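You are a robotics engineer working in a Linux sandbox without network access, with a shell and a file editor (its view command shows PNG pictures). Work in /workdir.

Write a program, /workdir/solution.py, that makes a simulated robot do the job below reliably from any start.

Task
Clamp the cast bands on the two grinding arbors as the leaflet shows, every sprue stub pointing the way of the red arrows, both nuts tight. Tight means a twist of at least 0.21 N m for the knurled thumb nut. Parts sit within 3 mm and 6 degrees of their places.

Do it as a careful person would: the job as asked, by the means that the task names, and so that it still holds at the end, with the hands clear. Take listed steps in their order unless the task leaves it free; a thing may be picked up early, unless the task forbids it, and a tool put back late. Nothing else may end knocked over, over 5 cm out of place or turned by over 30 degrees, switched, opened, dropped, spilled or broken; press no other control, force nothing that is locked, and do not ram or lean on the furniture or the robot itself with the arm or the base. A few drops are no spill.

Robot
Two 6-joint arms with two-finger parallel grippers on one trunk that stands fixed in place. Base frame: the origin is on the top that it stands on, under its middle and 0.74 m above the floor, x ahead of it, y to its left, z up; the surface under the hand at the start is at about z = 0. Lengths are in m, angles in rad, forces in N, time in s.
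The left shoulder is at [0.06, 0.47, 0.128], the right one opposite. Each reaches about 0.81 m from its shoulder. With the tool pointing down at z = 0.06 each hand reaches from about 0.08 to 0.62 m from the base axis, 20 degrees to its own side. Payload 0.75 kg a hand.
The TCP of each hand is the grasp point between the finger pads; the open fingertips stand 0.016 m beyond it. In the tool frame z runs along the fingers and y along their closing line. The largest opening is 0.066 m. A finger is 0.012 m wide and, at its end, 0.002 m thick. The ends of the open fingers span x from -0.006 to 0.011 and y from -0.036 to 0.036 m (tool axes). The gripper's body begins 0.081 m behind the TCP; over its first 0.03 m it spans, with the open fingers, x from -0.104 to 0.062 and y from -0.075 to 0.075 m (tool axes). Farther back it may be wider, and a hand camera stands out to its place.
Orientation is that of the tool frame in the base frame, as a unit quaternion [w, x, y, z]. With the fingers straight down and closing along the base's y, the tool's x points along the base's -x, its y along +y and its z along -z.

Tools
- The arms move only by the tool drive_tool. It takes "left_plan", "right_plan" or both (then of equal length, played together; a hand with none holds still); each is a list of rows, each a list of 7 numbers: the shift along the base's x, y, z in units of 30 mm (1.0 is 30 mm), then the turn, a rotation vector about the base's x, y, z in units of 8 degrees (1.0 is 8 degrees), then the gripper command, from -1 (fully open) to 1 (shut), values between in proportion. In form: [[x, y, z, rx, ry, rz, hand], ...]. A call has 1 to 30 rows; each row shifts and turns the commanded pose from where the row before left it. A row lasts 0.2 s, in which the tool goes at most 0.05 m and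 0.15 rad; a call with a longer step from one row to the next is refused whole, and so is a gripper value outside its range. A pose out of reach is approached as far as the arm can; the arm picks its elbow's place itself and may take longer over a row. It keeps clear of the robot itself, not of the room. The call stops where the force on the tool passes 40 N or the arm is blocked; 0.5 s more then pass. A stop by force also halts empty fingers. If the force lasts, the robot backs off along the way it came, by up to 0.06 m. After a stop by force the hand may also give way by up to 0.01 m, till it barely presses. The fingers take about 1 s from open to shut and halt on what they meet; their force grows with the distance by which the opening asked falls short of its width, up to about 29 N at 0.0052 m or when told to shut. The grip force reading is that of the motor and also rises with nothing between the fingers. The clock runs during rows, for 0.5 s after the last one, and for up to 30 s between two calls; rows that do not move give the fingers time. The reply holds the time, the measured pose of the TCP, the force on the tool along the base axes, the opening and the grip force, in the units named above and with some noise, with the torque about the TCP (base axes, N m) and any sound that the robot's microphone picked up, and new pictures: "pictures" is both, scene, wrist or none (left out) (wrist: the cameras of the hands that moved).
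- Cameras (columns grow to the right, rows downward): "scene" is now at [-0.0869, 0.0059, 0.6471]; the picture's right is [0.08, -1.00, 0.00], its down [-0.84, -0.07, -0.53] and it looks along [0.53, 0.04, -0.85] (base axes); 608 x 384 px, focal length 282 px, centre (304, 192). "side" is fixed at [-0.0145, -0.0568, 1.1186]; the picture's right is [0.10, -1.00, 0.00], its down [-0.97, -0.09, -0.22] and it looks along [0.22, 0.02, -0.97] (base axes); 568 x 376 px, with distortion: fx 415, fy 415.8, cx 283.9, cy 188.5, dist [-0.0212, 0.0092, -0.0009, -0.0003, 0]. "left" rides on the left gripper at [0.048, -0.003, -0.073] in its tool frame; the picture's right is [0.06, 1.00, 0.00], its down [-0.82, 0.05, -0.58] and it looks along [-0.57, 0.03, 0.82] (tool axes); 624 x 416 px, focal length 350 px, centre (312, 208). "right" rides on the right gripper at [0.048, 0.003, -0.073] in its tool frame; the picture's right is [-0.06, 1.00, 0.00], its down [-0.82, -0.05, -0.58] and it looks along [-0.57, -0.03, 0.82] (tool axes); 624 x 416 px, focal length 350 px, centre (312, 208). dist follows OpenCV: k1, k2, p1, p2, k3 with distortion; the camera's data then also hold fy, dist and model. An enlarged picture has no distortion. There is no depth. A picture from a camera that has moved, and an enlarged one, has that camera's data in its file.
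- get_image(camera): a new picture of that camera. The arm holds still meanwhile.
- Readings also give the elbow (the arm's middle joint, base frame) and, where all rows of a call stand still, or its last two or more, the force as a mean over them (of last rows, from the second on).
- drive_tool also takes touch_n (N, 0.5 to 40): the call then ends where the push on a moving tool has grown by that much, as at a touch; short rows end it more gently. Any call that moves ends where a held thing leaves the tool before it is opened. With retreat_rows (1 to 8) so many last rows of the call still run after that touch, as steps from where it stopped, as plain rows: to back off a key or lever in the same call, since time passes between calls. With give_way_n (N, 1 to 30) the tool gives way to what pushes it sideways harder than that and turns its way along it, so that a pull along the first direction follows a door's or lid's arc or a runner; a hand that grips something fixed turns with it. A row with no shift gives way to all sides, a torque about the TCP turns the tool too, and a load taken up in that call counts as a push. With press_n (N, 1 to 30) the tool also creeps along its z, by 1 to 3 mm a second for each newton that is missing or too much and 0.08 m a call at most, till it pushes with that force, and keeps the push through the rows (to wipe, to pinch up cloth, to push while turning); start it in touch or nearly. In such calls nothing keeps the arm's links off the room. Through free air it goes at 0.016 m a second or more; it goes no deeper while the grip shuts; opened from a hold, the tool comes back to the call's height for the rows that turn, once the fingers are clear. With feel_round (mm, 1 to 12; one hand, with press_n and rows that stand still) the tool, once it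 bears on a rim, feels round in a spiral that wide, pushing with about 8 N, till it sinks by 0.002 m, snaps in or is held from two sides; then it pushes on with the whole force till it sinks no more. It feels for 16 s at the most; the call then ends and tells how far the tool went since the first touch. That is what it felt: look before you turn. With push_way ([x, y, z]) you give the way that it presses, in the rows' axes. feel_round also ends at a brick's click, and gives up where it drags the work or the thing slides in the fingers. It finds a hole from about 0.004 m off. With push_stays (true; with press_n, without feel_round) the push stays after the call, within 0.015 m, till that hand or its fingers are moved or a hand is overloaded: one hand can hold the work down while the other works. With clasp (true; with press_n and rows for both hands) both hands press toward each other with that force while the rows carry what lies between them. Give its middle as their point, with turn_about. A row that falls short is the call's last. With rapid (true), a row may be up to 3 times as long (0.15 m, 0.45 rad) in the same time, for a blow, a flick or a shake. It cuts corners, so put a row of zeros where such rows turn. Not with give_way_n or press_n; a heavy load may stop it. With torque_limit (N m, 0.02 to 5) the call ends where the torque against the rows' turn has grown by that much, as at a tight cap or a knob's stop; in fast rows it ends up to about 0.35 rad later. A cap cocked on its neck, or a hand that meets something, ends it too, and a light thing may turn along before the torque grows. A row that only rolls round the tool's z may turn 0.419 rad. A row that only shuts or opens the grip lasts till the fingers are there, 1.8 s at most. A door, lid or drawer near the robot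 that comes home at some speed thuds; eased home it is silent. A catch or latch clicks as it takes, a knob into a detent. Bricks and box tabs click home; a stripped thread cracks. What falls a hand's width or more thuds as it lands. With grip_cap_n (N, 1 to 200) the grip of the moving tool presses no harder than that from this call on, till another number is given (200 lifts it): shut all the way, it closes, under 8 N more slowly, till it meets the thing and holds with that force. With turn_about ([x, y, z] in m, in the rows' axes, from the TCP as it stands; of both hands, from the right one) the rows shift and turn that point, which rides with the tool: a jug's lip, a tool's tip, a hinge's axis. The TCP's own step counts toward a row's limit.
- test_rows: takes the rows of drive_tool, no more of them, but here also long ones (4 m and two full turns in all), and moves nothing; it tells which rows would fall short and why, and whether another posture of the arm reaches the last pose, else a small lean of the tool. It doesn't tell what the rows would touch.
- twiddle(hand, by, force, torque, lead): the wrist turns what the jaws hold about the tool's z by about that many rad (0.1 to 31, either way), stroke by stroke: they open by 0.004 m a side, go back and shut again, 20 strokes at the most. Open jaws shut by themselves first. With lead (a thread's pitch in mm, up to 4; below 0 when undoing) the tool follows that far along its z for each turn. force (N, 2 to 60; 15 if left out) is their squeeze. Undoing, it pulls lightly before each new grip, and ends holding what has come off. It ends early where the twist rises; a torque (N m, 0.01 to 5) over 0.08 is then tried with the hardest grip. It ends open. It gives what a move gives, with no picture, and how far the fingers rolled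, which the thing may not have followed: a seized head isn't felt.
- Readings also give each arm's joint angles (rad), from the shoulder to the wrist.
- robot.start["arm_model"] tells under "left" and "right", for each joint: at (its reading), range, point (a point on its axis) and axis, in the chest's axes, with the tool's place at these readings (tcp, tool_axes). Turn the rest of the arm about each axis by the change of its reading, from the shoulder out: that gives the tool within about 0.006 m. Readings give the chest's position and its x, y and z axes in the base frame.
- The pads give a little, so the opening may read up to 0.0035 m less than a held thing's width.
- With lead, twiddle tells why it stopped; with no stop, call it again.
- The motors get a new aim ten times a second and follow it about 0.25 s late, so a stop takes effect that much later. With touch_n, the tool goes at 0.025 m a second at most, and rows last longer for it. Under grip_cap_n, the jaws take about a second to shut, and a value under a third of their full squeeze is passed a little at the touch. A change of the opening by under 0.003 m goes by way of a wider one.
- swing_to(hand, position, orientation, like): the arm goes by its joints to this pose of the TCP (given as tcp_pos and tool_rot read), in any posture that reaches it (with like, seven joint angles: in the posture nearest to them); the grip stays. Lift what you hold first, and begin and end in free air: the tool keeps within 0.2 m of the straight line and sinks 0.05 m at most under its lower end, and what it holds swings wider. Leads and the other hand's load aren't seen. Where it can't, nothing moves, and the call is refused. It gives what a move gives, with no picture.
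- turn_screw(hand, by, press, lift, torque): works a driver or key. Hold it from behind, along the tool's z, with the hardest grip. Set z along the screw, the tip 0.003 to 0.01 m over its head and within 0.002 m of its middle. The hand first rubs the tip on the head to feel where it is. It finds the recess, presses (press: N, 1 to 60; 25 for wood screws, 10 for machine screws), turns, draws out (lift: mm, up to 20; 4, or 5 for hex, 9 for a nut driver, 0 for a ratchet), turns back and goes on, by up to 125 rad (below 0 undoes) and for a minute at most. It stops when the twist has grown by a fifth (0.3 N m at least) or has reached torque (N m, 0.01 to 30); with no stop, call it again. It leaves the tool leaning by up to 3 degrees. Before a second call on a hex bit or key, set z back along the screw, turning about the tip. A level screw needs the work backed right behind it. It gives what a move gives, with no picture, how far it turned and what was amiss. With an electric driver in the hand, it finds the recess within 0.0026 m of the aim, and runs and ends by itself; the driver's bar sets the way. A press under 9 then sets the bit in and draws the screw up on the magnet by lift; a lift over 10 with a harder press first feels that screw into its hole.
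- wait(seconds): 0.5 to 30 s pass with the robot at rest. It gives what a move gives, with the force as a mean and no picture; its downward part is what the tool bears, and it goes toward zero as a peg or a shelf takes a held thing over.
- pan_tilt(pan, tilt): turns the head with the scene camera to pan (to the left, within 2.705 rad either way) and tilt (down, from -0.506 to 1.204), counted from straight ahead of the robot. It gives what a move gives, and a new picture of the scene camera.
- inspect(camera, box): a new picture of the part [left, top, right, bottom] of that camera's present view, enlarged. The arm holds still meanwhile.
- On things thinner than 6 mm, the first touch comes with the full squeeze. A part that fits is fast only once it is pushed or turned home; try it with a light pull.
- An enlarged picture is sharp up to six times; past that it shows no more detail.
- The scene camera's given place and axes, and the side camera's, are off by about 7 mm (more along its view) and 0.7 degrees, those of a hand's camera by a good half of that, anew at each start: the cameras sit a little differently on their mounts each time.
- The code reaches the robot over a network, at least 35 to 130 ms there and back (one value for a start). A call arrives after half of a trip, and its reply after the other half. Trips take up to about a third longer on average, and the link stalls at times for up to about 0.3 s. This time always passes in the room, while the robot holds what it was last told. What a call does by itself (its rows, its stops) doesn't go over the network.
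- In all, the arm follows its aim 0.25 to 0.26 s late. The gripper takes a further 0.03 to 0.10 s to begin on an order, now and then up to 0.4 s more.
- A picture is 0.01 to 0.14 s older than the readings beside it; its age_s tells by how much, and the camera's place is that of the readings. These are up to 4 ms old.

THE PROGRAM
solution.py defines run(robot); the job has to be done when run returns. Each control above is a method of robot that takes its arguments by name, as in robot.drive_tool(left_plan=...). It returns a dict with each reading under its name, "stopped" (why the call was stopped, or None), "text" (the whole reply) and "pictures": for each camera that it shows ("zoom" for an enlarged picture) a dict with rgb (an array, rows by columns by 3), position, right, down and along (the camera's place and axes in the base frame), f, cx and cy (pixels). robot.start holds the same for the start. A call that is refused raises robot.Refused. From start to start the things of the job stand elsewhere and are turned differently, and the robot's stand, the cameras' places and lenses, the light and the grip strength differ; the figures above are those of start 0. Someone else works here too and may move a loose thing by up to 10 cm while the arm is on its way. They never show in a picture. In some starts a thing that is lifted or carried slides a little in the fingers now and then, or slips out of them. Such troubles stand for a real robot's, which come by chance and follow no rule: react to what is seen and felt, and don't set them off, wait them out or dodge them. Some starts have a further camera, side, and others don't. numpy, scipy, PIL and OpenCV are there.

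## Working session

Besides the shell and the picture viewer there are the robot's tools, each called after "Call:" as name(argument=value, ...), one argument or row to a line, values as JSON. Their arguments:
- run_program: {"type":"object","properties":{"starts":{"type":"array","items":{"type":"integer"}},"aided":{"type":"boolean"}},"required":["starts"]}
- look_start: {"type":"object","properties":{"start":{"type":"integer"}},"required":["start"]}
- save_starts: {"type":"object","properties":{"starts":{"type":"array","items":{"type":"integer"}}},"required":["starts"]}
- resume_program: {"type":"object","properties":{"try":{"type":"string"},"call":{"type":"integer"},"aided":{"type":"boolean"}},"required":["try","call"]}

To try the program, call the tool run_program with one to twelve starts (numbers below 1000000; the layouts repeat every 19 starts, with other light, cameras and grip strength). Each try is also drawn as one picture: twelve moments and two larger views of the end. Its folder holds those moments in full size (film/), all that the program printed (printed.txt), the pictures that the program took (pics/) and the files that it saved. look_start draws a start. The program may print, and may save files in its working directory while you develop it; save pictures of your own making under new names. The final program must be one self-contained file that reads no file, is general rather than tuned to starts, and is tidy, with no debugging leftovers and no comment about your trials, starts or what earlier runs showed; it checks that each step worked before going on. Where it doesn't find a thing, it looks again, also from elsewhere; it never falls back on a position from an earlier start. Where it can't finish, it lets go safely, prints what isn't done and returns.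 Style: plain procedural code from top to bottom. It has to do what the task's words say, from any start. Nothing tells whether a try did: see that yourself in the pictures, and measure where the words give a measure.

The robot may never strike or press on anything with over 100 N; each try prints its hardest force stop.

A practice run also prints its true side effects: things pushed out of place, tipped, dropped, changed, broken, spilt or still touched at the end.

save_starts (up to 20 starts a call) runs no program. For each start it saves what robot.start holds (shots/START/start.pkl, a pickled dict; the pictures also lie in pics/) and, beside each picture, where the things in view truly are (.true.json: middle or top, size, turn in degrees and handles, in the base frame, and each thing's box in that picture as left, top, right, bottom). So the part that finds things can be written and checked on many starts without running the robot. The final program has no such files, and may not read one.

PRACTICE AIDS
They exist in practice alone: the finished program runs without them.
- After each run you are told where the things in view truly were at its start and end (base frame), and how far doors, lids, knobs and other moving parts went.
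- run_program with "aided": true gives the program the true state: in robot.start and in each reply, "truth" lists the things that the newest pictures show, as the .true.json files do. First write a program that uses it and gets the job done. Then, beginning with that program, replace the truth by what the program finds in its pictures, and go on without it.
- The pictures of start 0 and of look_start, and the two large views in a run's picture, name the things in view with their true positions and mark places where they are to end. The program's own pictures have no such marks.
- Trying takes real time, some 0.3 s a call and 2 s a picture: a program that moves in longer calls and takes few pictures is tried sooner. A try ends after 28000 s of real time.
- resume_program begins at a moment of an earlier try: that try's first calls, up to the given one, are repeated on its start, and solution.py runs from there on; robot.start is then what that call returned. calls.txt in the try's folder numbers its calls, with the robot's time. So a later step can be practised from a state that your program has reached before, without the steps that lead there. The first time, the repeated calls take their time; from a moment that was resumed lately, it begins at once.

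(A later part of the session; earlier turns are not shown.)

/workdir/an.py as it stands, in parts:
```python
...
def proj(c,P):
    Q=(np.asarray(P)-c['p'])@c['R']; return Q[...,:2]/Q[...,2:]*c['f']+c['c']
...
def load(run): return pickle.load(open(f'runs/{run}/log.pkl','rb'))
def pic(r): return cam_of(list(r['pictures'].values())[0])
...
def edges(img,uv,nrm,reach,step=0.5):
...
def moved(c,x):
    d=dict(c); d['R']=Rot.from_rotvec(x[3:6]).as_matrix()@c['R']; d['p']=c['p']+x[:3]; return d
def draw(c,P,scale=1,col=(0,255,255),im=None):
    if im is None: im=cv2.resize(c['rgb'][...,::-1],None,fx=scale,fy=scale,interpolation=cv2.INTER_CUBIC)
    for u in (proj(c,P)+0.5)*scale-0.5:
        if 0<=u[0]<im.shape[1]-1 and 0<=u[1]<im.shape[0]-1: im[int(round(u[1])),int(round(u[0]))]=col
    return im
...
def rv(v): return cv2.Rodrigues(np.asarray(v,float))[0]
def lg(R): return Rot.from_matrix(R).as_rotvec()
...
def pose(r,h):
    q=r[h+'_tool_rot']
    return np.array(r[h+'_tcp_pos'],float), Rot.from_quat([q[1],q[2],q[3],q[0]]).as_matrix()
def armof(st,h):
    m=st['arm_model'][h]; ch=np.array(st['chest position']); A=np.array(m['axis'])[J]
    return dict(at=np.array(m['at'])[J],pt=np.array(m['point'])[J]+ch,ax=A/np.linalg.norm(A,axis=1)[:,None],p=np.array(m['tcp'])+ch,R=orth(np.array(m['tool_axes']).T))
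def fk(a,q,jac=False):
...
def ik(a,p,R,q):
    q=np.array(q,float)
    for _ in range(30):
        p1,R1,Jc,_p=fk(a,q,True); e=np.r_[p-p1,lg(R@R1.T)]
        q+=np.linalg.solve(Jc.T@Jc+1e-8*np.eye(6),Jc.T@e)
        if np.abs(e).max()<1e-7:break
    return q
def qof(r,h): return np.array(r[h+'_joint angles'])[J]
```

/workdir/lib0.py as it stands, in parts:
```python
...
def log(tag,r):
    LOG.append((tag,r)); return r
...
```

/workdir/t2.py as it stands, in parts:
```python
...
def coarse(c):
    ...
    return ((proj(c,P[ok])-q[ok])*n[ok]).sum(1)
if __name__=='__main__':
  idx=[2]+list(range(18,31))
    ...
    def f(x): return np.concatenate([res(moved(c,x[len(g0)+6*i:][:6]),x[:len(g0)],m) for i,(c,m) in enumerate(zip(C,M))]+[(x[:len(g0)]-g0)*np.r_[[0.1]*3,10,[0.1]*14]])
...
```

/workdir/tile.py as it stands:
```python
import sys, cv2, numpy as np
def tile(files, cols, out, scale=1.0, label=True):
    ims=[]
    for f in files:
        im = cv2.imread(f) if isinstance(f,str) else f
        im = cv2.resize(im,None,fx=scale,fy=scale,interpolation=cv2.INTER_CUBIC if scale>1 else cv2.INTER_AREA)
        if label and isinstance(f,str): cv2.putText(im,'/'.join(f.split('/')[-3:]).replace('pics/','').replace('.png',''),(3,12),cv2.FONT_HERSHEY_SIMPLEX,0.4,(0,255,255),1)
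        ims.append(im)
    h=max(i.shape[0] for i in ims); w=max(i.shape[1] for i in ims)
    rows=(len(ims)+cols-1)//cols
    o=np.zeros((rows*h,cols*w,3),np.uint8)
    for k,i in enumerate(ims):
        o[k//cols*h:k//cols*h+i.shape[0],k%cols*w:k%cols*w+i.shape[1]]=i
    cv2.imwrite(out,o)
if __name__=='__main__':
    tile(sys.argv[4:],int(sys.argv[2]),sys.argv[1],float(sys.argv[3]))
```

View /workdir/v/a.png

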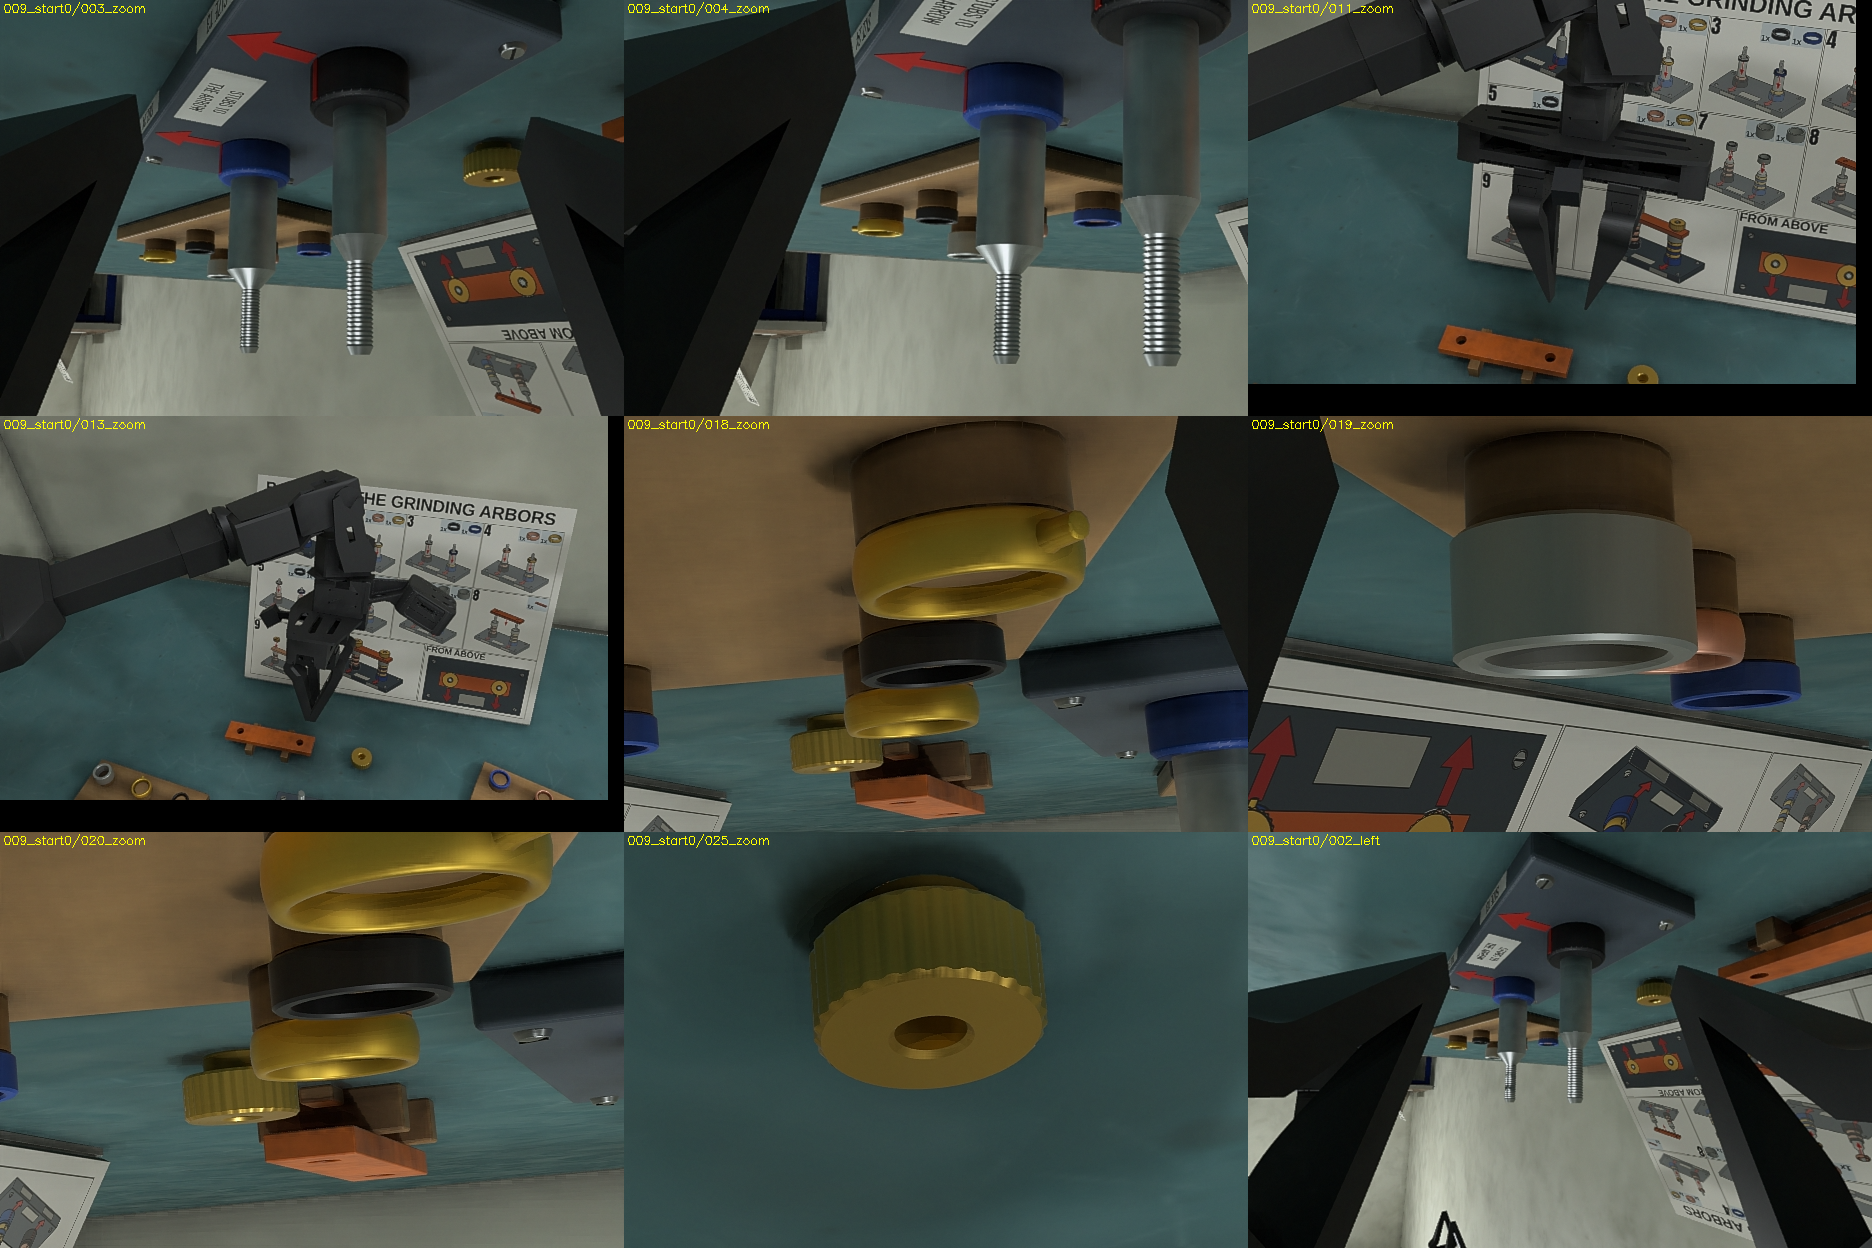

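```bash
cd /workdir; cat > t5.py <<'EOF'
from an import *
from tile import tile
import t2,sys
names=['hl','xf','xb','ze','a0','a1','a2','aw','ah','l0','l1','lw','rf','zf','rb0','rb1','zb0','zb1','rt','zt','rs','sx0','sx1','sy','sr','sz','ax']
g0=np.array([85,-44,40,9,-16,-30,-42.2,3.1,9.2,-22,-40,22,15,21.5,8,9.8,58,58,2.9,91,3.9,-35,31,76,3.5,11,0])
ZP=10.
seg,circ=t2.seg,t2.circ
def model(g,eye):
    hl,xf,xb,ze,a0,a1,a2,aw,ah,l0,l1,lw,rf,zf,rb0,rb1,zb0,zb1,rt,zt,rs,sx0,sx1,sy,sr,sz,ax=g
    S=[];K=[]
    def poly(pts,ns,k,m=1.2,z=ZP):
        for i,n in enumerate(ns):
            if n: S.append(seg(list(pts[i])+[z],list(pts[(i+1)%len(pts)])+[z],n,m)); K.extend([k]*n)
    poly([(xf,-hl),(xb,-hl),(xb,hl),(xf,hl)],[16,30,16,30],0,4,ze)
    for y in (-42,42):
        poly([(a0,y-aw),(a1,y-aw),(a1,y-ah),(a2,y),(a1,y+ah),(a1,y+aw),(a0,y+aw)],[8,3,8,8,3,8,3],1)
    poly([(l0,-lw),(l1,-lw),(l1,lw),(l0,lw)],[8,18,8,18],2)
    S.append(circ(ax,-42,zf,rf,30)); K+= [3]*30
    S.append(circ(ax,42,zf,rf,30)); K+= [3]*30
    for y in (-42,42): S.append(circ(ax,y,zt,rt,12)); K+=[4]*12
    for y,r,z in ((-42,rb1,zb1),(42,rb0,zb0)):
        S.append(circ(ax,y,z,r,20)); K+=[5]*20
        d=eye[:2]*1000-[ax,y];D=np.linalg.norm(d);an=np.arctan2(d[1],d[0])
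        for rr,z0,z1,k in ((r,26,56,6),(rs,68,88,7)):
            for s in (-1,1):
                b=an+s*np.arccos(min(0.9,rr/D)); S.append(seg([ax+rr*np.cos(b),y+rr*np.sin(b),z0],[ax+rr*np.cos(b),y+rr*np.sin(b),z1],8)); K+=[k]*8
    for x in (sx0,sx1):
        for y in (-sy,sy): S.append(circ(x,y,sz,sr,12)); K+=[8]*12
    return np.vstack([s[0] for s in S])/1000,np.vstack([s[1] for s in S]),np.array(K)
def measure(c,g,reach,kinds):
    P,T,K=model(g,c['p'])
    uv=proj(c,P);tn=proj(c,P+T*1e-4)-uv;tn/=np.linalg.norm(tn,axis=1)[:,None];n=np.c_[-tn[:,1],tn[:,0]]
    img=c['rgb'].astype(np.float32)
    off,st=edges(img,uv,n,reach)
    h,w=img.shape[:2]
    ok=(st>np.array([2,6,6,4,3,3,3,3,4])[K])&(uv>3).all(1)&(uv<[w-4,h-4]).all(1)&np.isin(K,kinds)
    nw=np.c_[T[:,1],-T[:,0],0*T[:,0]]
    facing=((c['p']-P)*nw).sum(1)>0
    ok&=~(np.isin(K,[0,3])&facing)
    if c['f']<400:
        U,V=uv.T
        ok&=~((V>110+np.maximum(0,(200-U))*0.2)&(U<212-np.maximum(0,V-155)*0.38))&~((V>115+np.maximum(0,(U-430))*0.25)&(U>412+np.maximum(0,V-165)*0.26))
    return ok,uv+n*off[:,None],n,K
def res(c,g,m):
    ok,q,n,K=m;P=model(g,c['p'])[0]
    return ((proj(c,P[ok])-q[ok])*n[ok]).sum(1)
def jac(f,x,e):
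    r=f(x); return r,np.array([(f(x+np.eye(len(x))[i]*e)-r)/e for i in range(len(x))]).T
def mm(c): return c['f']/np.linalg.norm(c['p']-[0,0,0.02])/1000
def fit(c,g,kinds,reaches):
    for reach in reaches:
        m=measure(c,g,max(1.5,reach*mm(c)),kinds)
        for _ in range(3):
            r,Jc=jac(lambda x:res(moved(c,x),g,m),np.zeros(6),1e-6); w=1/(1+(r/max(0.3,reach*mm(c)/4))**2)
            c=moved(c,-np.linalg.solve(Jc.T@(Jc*w[:,None])+np.diag([1e4]*3+[400]*3),Jc.T@(w*r)))
    return c
if __name__=='__main__':
  V=[]
  for run,O in (('007_start0',[.2185,.0675]),('007_start22',[.235,.008]),('007_start24',[.264,-.048]),('007_start9',[.166,.026]),('009_start0',[.2185,.0675])):
    O=np.r_[O,0];t2.O=O*0
    for t,r in load(run):
        if t in('plate','splate','arb','arbz'):
            c0=pic(r);c=dict(c0);c['p']=c['p']-O
            if t=='arbz': c['p']=V[-1]['c']['p'];c['R']=V[-1]['c']['R']
            else:
                if t=='arb': c=moved(c,np.r_[-0.003,0,0,np.radians([-0.8,-1.4,-3.5])])
                c=moved(c,np.r_[-t2.coarse(c),0,0,0])
            c=fit(c,g0,[0,1,2],(5,4,3,2,1.5))
            V.append(dict(run=run,t=t,r=r,c=c,c0=c0,O=O))
  g=g0.copy()
  for it in range(8):
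    H=np.eye(len(g))*0.3;H[4,4]=1e4;b=H@(g-g0);st=[]
    for v in V:
        v['c']=c=fit(v['c'],g,[0,1,2] if it<1 else range(9),[1.2]); m=measure(c,g,max(1.5,(1.5 if it<4 else 0.8)*mm(c)),range(9))
        r,Jc=jac(lambda x:res(moved(c,x[:6]),g+x[6:]*1000,m),np.zeros(6+len(g)),1e-6);Jc[:,6:]/=1000
        w=1/(1+(r/(0.6 if it<4 else 0.3))**2);A=Jc.T@(Jc*w[:,None]);bb=Jc.T@(w*r)
        S=A[6:,:6]@np.linalg.inv(A[:6,:6]);H+=A[6:,6:]-S@A[:6,6:];b+=bb[6:]-S@bb[:6]
        st.append(np.c_[m[3][m[0]],r]);v['n']=(m[0].sum(),np.median(abs(r)))
    g=g-np.linalg.solve(H,b)
  print(dict(zip(names,g.round(2).tolist())))
  st=np.vstack(st);print([(k,(st[:,0]==k).sum(),np.median(abs(st[st[:,0]==k,1])).round(2)) for k in range(9)])
  pickle.dump((g,V),open('ba.pkl','wb'))
  tile([draw(v['c'],model(g,v['c']['p'])[0],1.5) for v in V if v['t']=='arbz'],2,'v/a.png')
EOF
time python3 t5.py
```

```text
{'hl': 84.68, 'xf': -44.06, 'xb': 39.48, 'ze': 8.94, 'a0': -16.0, 'a1': -30.11, 'a2': -42.39, 'aw': 3.09, 'ah': 9.3, 'l0': -22.05, 'l1': -40.32, 'lw': 22.13, 'rf': 14.92, 'zf': 22.17, 'rb0': 8.04, 'rb1': 9.81, 'zb0': 59.84, 'zb1': 61.26, 'rt': 3.42, 'zt': 91.74, 'rs': 3.74, 'sx0': -35.28, 'sx1': 29.92, 'sy': 75.06, 'sr': 3.14, 'sz': 11.0, 'ax': -0.34}
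[(0, np.int64(3804), np.float64(0.4)), (1, np.int64(6128), np.float64(0.11)), (2, np.int64(4011), np.float64(0.09)), (3, np.int64(1719), np.float64(0.44)), (4, np.int64(1077), np.float64(1.01)), (5, np.int64(2326), np.float64(0.45)), (6, np.int64(2156), np.float64(0.18)), (7, np.int64(1896), np.float64(0.45)), (8, np.int64(2427), np.float64(0.32))]
real	1m10.865s
user	1m9.964s
sys	0m0.698s
```

```bash
cd /workdir; cat > t6.py <<'EOF'
from an import *
import sys
g,V=pickle.load(open('ba.pkl','rb'))
for run in ('007_start0','007_start22','007_start24','007_start9'):
  st=load(run)[0][1]
  W=[v for v in V if v['run']==run and v['t']=='plate']
  A={h:armof(st,h) for h in ('left','right')}
  for v in W:
    h=v['r']['hand'];p,R=pose(v['r'],h);v['h']=h;v['q']=ik(A[h],p,R,qof(v['r'],h))
    v['m']=((v['c0']['p']-p)@R,R.T@v['c0']['R'])
  def pred(x,v):
    y=x[3:21] if v['h']=='left' else x[21:]
    a=A[v['h']]
    p0,R0,J0,Pt=fk(a,v['q'],True)
    reach=np.linalg.norm(Pt[4][:2]-Pt[1][:2])-0.45
    dq=y[:6].copy(); dq[1]+=y[12]*reach
    p,R=fk(a,v['q']+dq)
    Rc=R@rv(y[9:12])@v['m'][1]; pc=p+R@(v['m'][0]+y[6:9])+y[13:16]
    Z=rv([0,0,x[2]]); O=v['O']+[x[0],x[1],0]
    return Z.T@(pc-O),Z.T@Rc
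  def errs(x,v):
    p,R=pred(x,v);c=v['c']
    # error of the plate origin as seen from the camera, and of the turn
    return np.r_[c['R']@(R.T@(-p))+c['p'],lg(R@c['R'].T)]
  sig=np.r_[0.02,0.02,0.003,([0.03]*6+[0.004]*3+[0.007]*3+[0.02]+[0.001]*3+[1]*2)*2]
  f=lambda x:np.r_[np.concatenate([errs(x,v)/([0.0005]*3+[0.004]*3) for v in W]),x/sig]
  x=least_squares(f,np.zeros(39),x_scale=sig,loss='soft_l1',f_scale=2).x
  print(run,x[:3])
  for y in (x[3:21],x[21:]): print('  dq',np.degrees(y[:6]).round(2),'cam',(y[6:9]*1000).round(1),np.degrees(y[9:12]).round(2),y[12].round(3),(y[13:16]*1000).round(1))
  E=np.array([errs(x,v) for v in W]);E[:,:3]*=1000;E[:,3:]*=57.3
  if run in ('007_start0',): print(E.round(1))
  print('  rms',np.sqrt((E**2).mean(0)).round(2))
  print('  raw tilt',np.array([np.degrees(lg(v['c']['R']@v['c0']['R'].T)) for v in W])[[0,3,9,12]].round(1).tolist())
EOF
time python3 t6.py
```

```text
007_start0 [ 0.     -0.0033 -0.0003]
  dq [ 0.99  0.03  0.3  -1.24 -1.66 -2.21] cam [-0.8 -1.7 -2.7] [-0.28 -0.19  0.12] 0.007 [-0.1  0.   0.2]
  dq [-0.39 -0.51  0.11  0.27  0.79  0.67] cam [-4.5 -0.5  6.5] [ 0.21 -0.12  0.04] -0.008 [ 0.1 -0.  -0.3]
[[-0.3  0.4  0.1 -0.1  0.1 -0.1]
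 [-0.8 -0.5 -0.7 -0.  -0.1  0.1]
 [-0.1 -0.1 -0.2  0.3  0.4 -0. ]
 [ 0.2  0.1  0.1 -0.1 -0.  -0.1]
 [-0.4 -0.1 -0.1 -0.2 -0.  -0. ]
 [ 0.5  0.1  0.3  0.1  0.3  0. ]
 [ 0.3 -0.   0.2 -0.   0.1  0. ]
 [ 0.4  0.  -0.2 -0.1  0.1  0.1]
 [ 0.1  0.2  0.4  0.1 -0.4 -0. ]
 [-0.3 -0.9 -0.2 -0.  -0.  -0. ]
 [ 0.1 -0.7 -0.8  0.   0.2 -0.1]
 [ 0.1  0.1 -0.1  0.1 -0.4  0.2]
 [-0.5  0.2 -0.1 -0.  -0.1  0.2]
 [ 0.1  0.   1.5  0.   2.6  0.2]
 [ 0.1  0.4 -0.2 -0.1 -0.1 -0.1]
 [-0.  -0.4 -0.1 -0.1  0.1 -0.2]
 [ 0.6  3.9  1.6 -0.   0.1 -0.2]
 [-0.2  0.  -0.5  0.  -0.1  0. ]]
  rms [0.35 0.98 0.61 0.11 0.64 0.12]
  raw tilt [[-0.6, -1.8, -3.4], [-1.0, -1.8, -3.5], [-0.5, 0.2, -1.0], [-0.2, 0.3, -1.2]]
007_start22 [-0.009   0.0071  0.    ]
  dq [ 0.41 -0.36  0.61 -1.46 -2.19  1.22] cam [-3.  -1.6  4.3] [-0.6   0.29 -0.05] 0.012 [-0.   0.2 -0.3]
  dq [-0.75 -0.34 -0.01  1.81 -1.29  1.58] cam [ 4.2  1.3 -4.9] [-0.12  0.07  0.07] 0.029 [ 0.  -0.2  0.2]
  rms [0.31 0.41 1.07 0.31 0.81 0.13]
  raw tilt [[-0.8, -1.6, 0.7], [-0.7, -4.7, 0.8], [2.0, 1.3, -2.5], [1.6, 1.1, -2.7]]
007_start24 [ 0.002   0.0099 -0.0025]
  dq [ 1.09 -0.36  0.68  0.   -2.45  2.19] cam [-2.1 -1.   3.7] [-0.35 -0.41 -0.09] 0.012 [-0.3  0.5 -0.2]
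  dq [-0.91 -1.27  1.19  1.34  1.59 -1.34] cam [ 4.7  2.2 -0.5] [ 0.33  0.12 -0.08] 0.033 [ 0.3 -0.6  0.1]
  rms [0.43 0.92 0.81 0.23 0.33 0.29]
  raw tilt [[-1.4, -0.9, 1.5], [-2.4, -1.3, 1.7], [-1.3, 1.8, 0.5], [-0.9, 0.7, 0.1]]
007_start9 [ 0.0089 -0.0119 -0.0006]
  dq [-0.24 -0.76  0.17  2.06 -2.46 -1.3 ] cam [ 3.2 -0.5  4. ] [-0.66  0.35  0.07] 0.001 [-0.1  0.3 -0.2]
  dq [ 0.04 -0.69  0.21 -0.99 -1.32  0.83] cam [0.  5.5 4.8] [ 0.86 -0.27  0.01] 0.005 [ 0.1 -0.2 -0.3]
  rms [0.2  0.31 0.42 0.22 0.74 0.13]
  raw tilt [[-2.5, 1.9, -0.8], [-3.0, 1.1, -0.6], [0.9, -1.7, -0.6], [2.5, -2.3, -0.9]]
real	0m26.781s
user	0m26.373s
sys	0m0.430s
```

View /workdir/v/a.png

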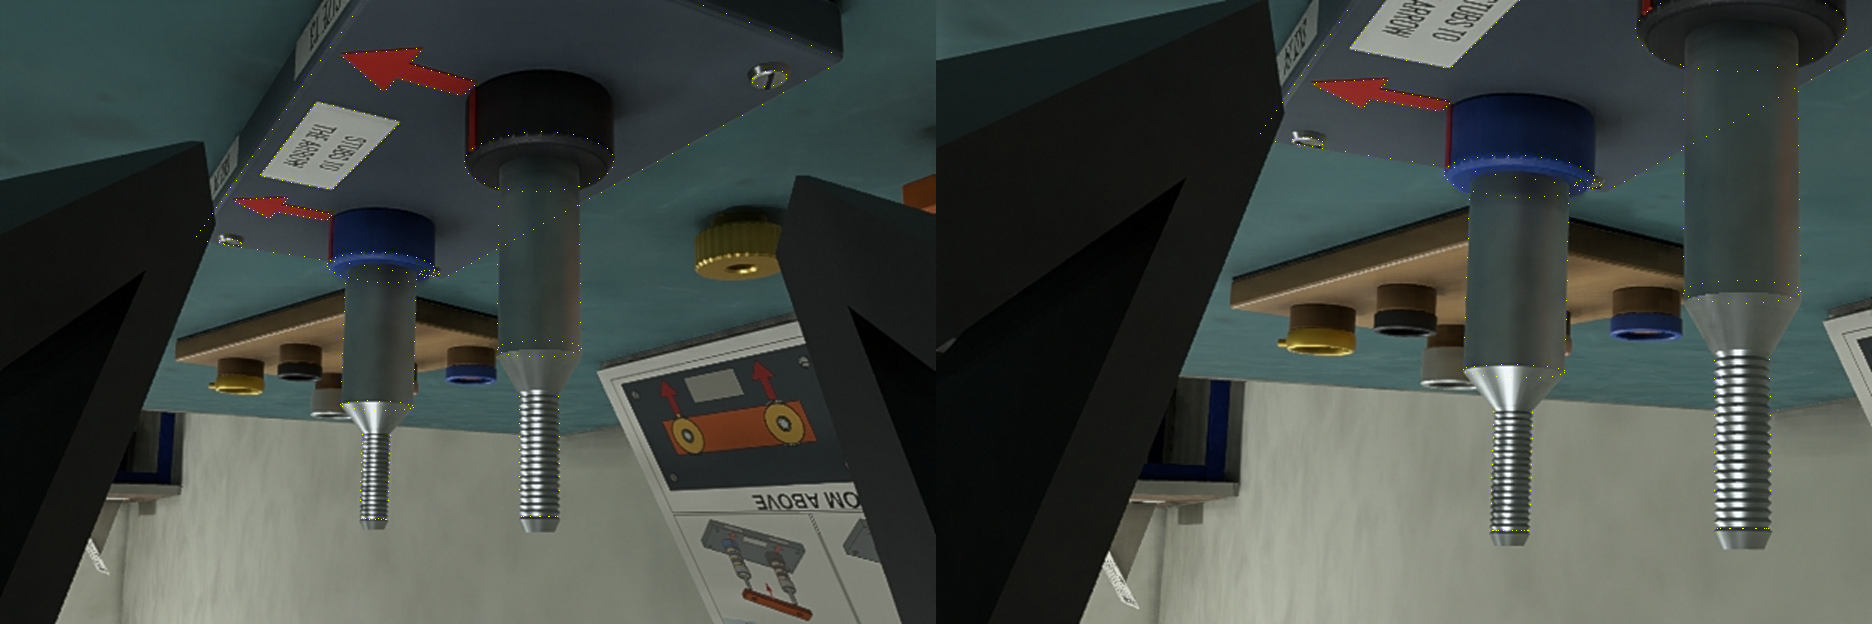

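```bash
cd /workdir; rm -f v/*.png; cat > t7.py <<'EOF'
from an import *
from tile import tile
ims=[]
for run in ('007_start22','007_start24','007_start9'):
    for t,r in load(run):
        if t=='partz' and 'bar' not in r['thing']['name']: ims.append(pic(r)['rgb'][48:368,152:472,::-1].copy())
tile(ims,9,'v/a.png',0.65)
EOF
python3 t7.py
```

```text
(no output)
```

View /workdir/v/a.png

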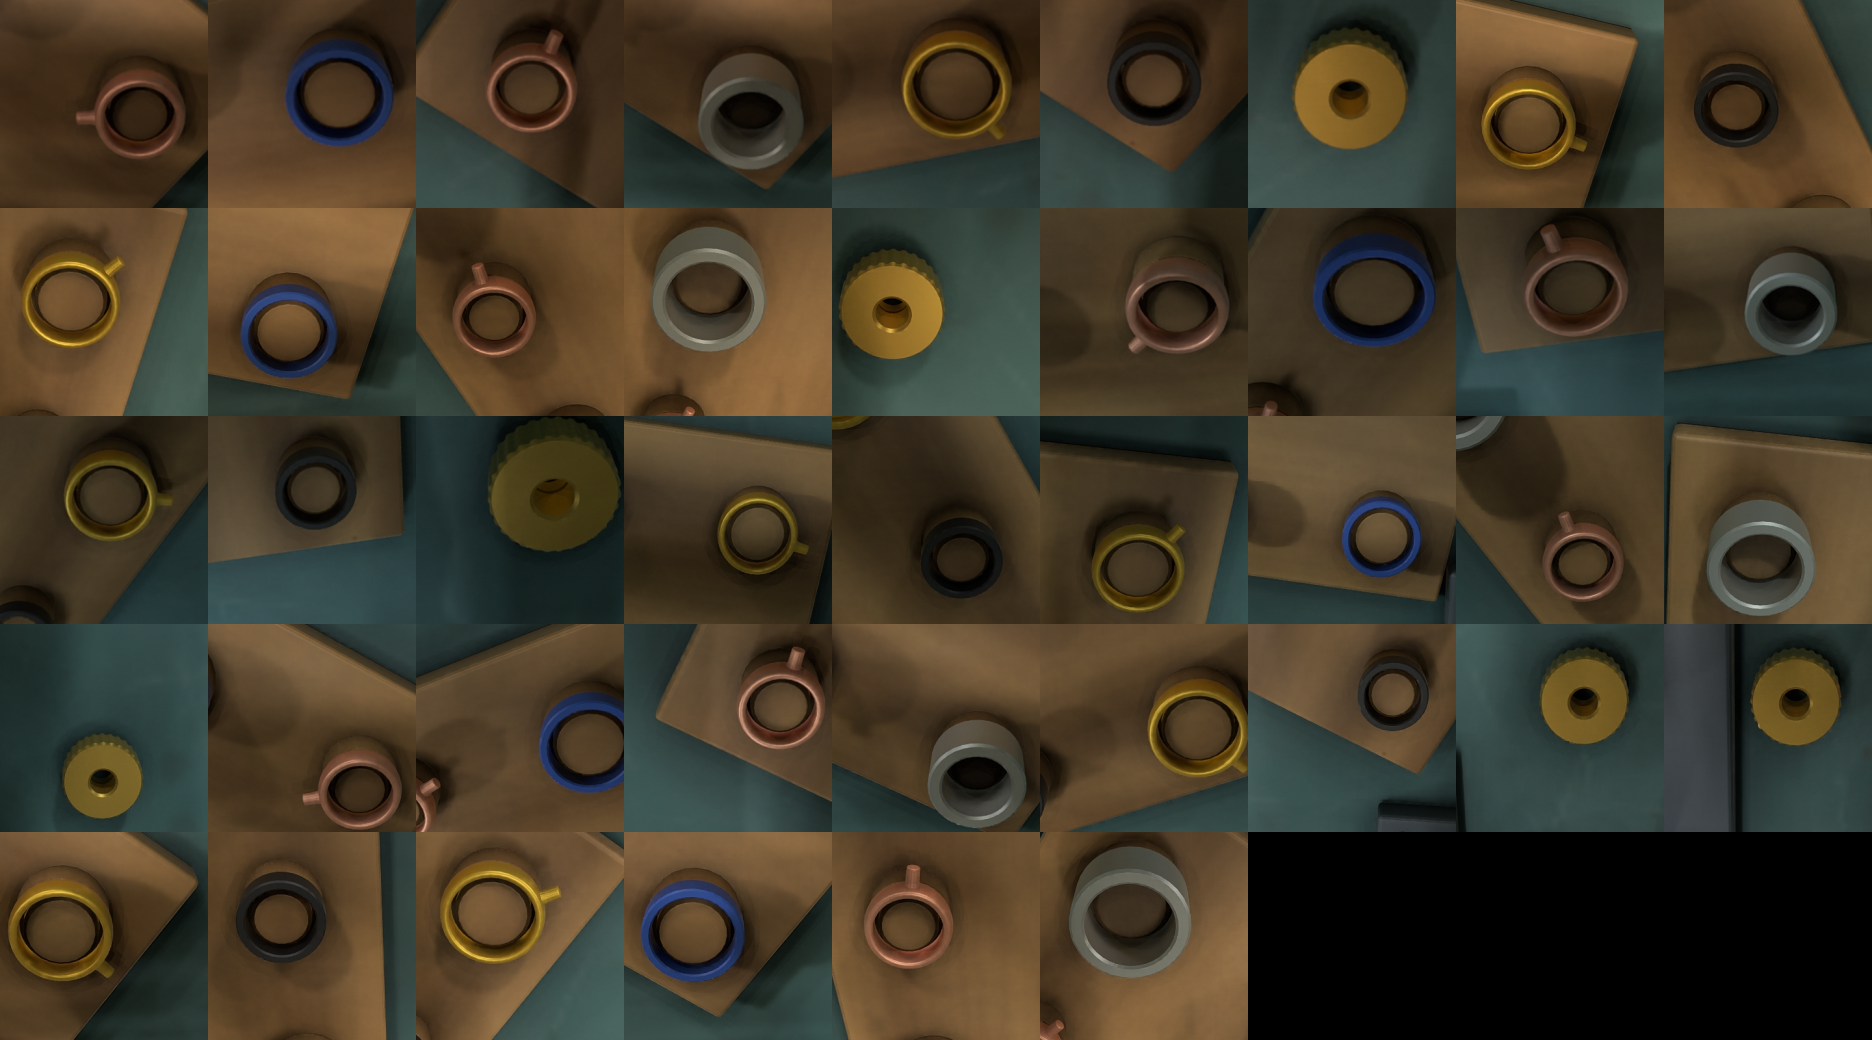

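```bash
cd /workdir; rm -f v/*.png; cat > t7.py <<'EOF'
from an import *
from tile import tile
ims=[]
def feat(im):
    a=np.log(cv2.GaussianBlur(im.astype(np.float32),(0,0),1)+6); return a[...,0]-a[...,1],a[...,1]-a[...,2],a.mean(2)
for kind in ('rose','black','collar'):
  n=0
  for run in ('007_start22','007_start24','007_start9','007_start0'):
    for t,r in load(run):
        if t=='partz' and kind in r['thing']['name']:
            im=pic(r)['rgb'][48:368,152:472]; u,v,l=feat(im)
            if kind=='rose': f=u-0.6*v+0.3
            elif kind=='black': f=-np.hypot(u+0.03,v)-0.3*(l-3.3)+0.7
            else: f=-np.hypot(u+0.03,v)+0.2*(l-4.3)+0.7
            n+=1
            if n<=(12 if kind=='rose' else 6): ims.append(cv2.cvtColor(np.clip(f*280,0,255).astype(np.uint8),cv2.COLOR_GRAY2BGR))
tile(ims,8,'v/a.png',0.6)
T=[r['pictures']['zoom']['rgb'][...,::-1].copy() for t,r in load('007_start24') if t=='tile']
tile(T,3,'v/b.png',0.9)
EOF
python3 t7.py
```

```text
(no output)
```

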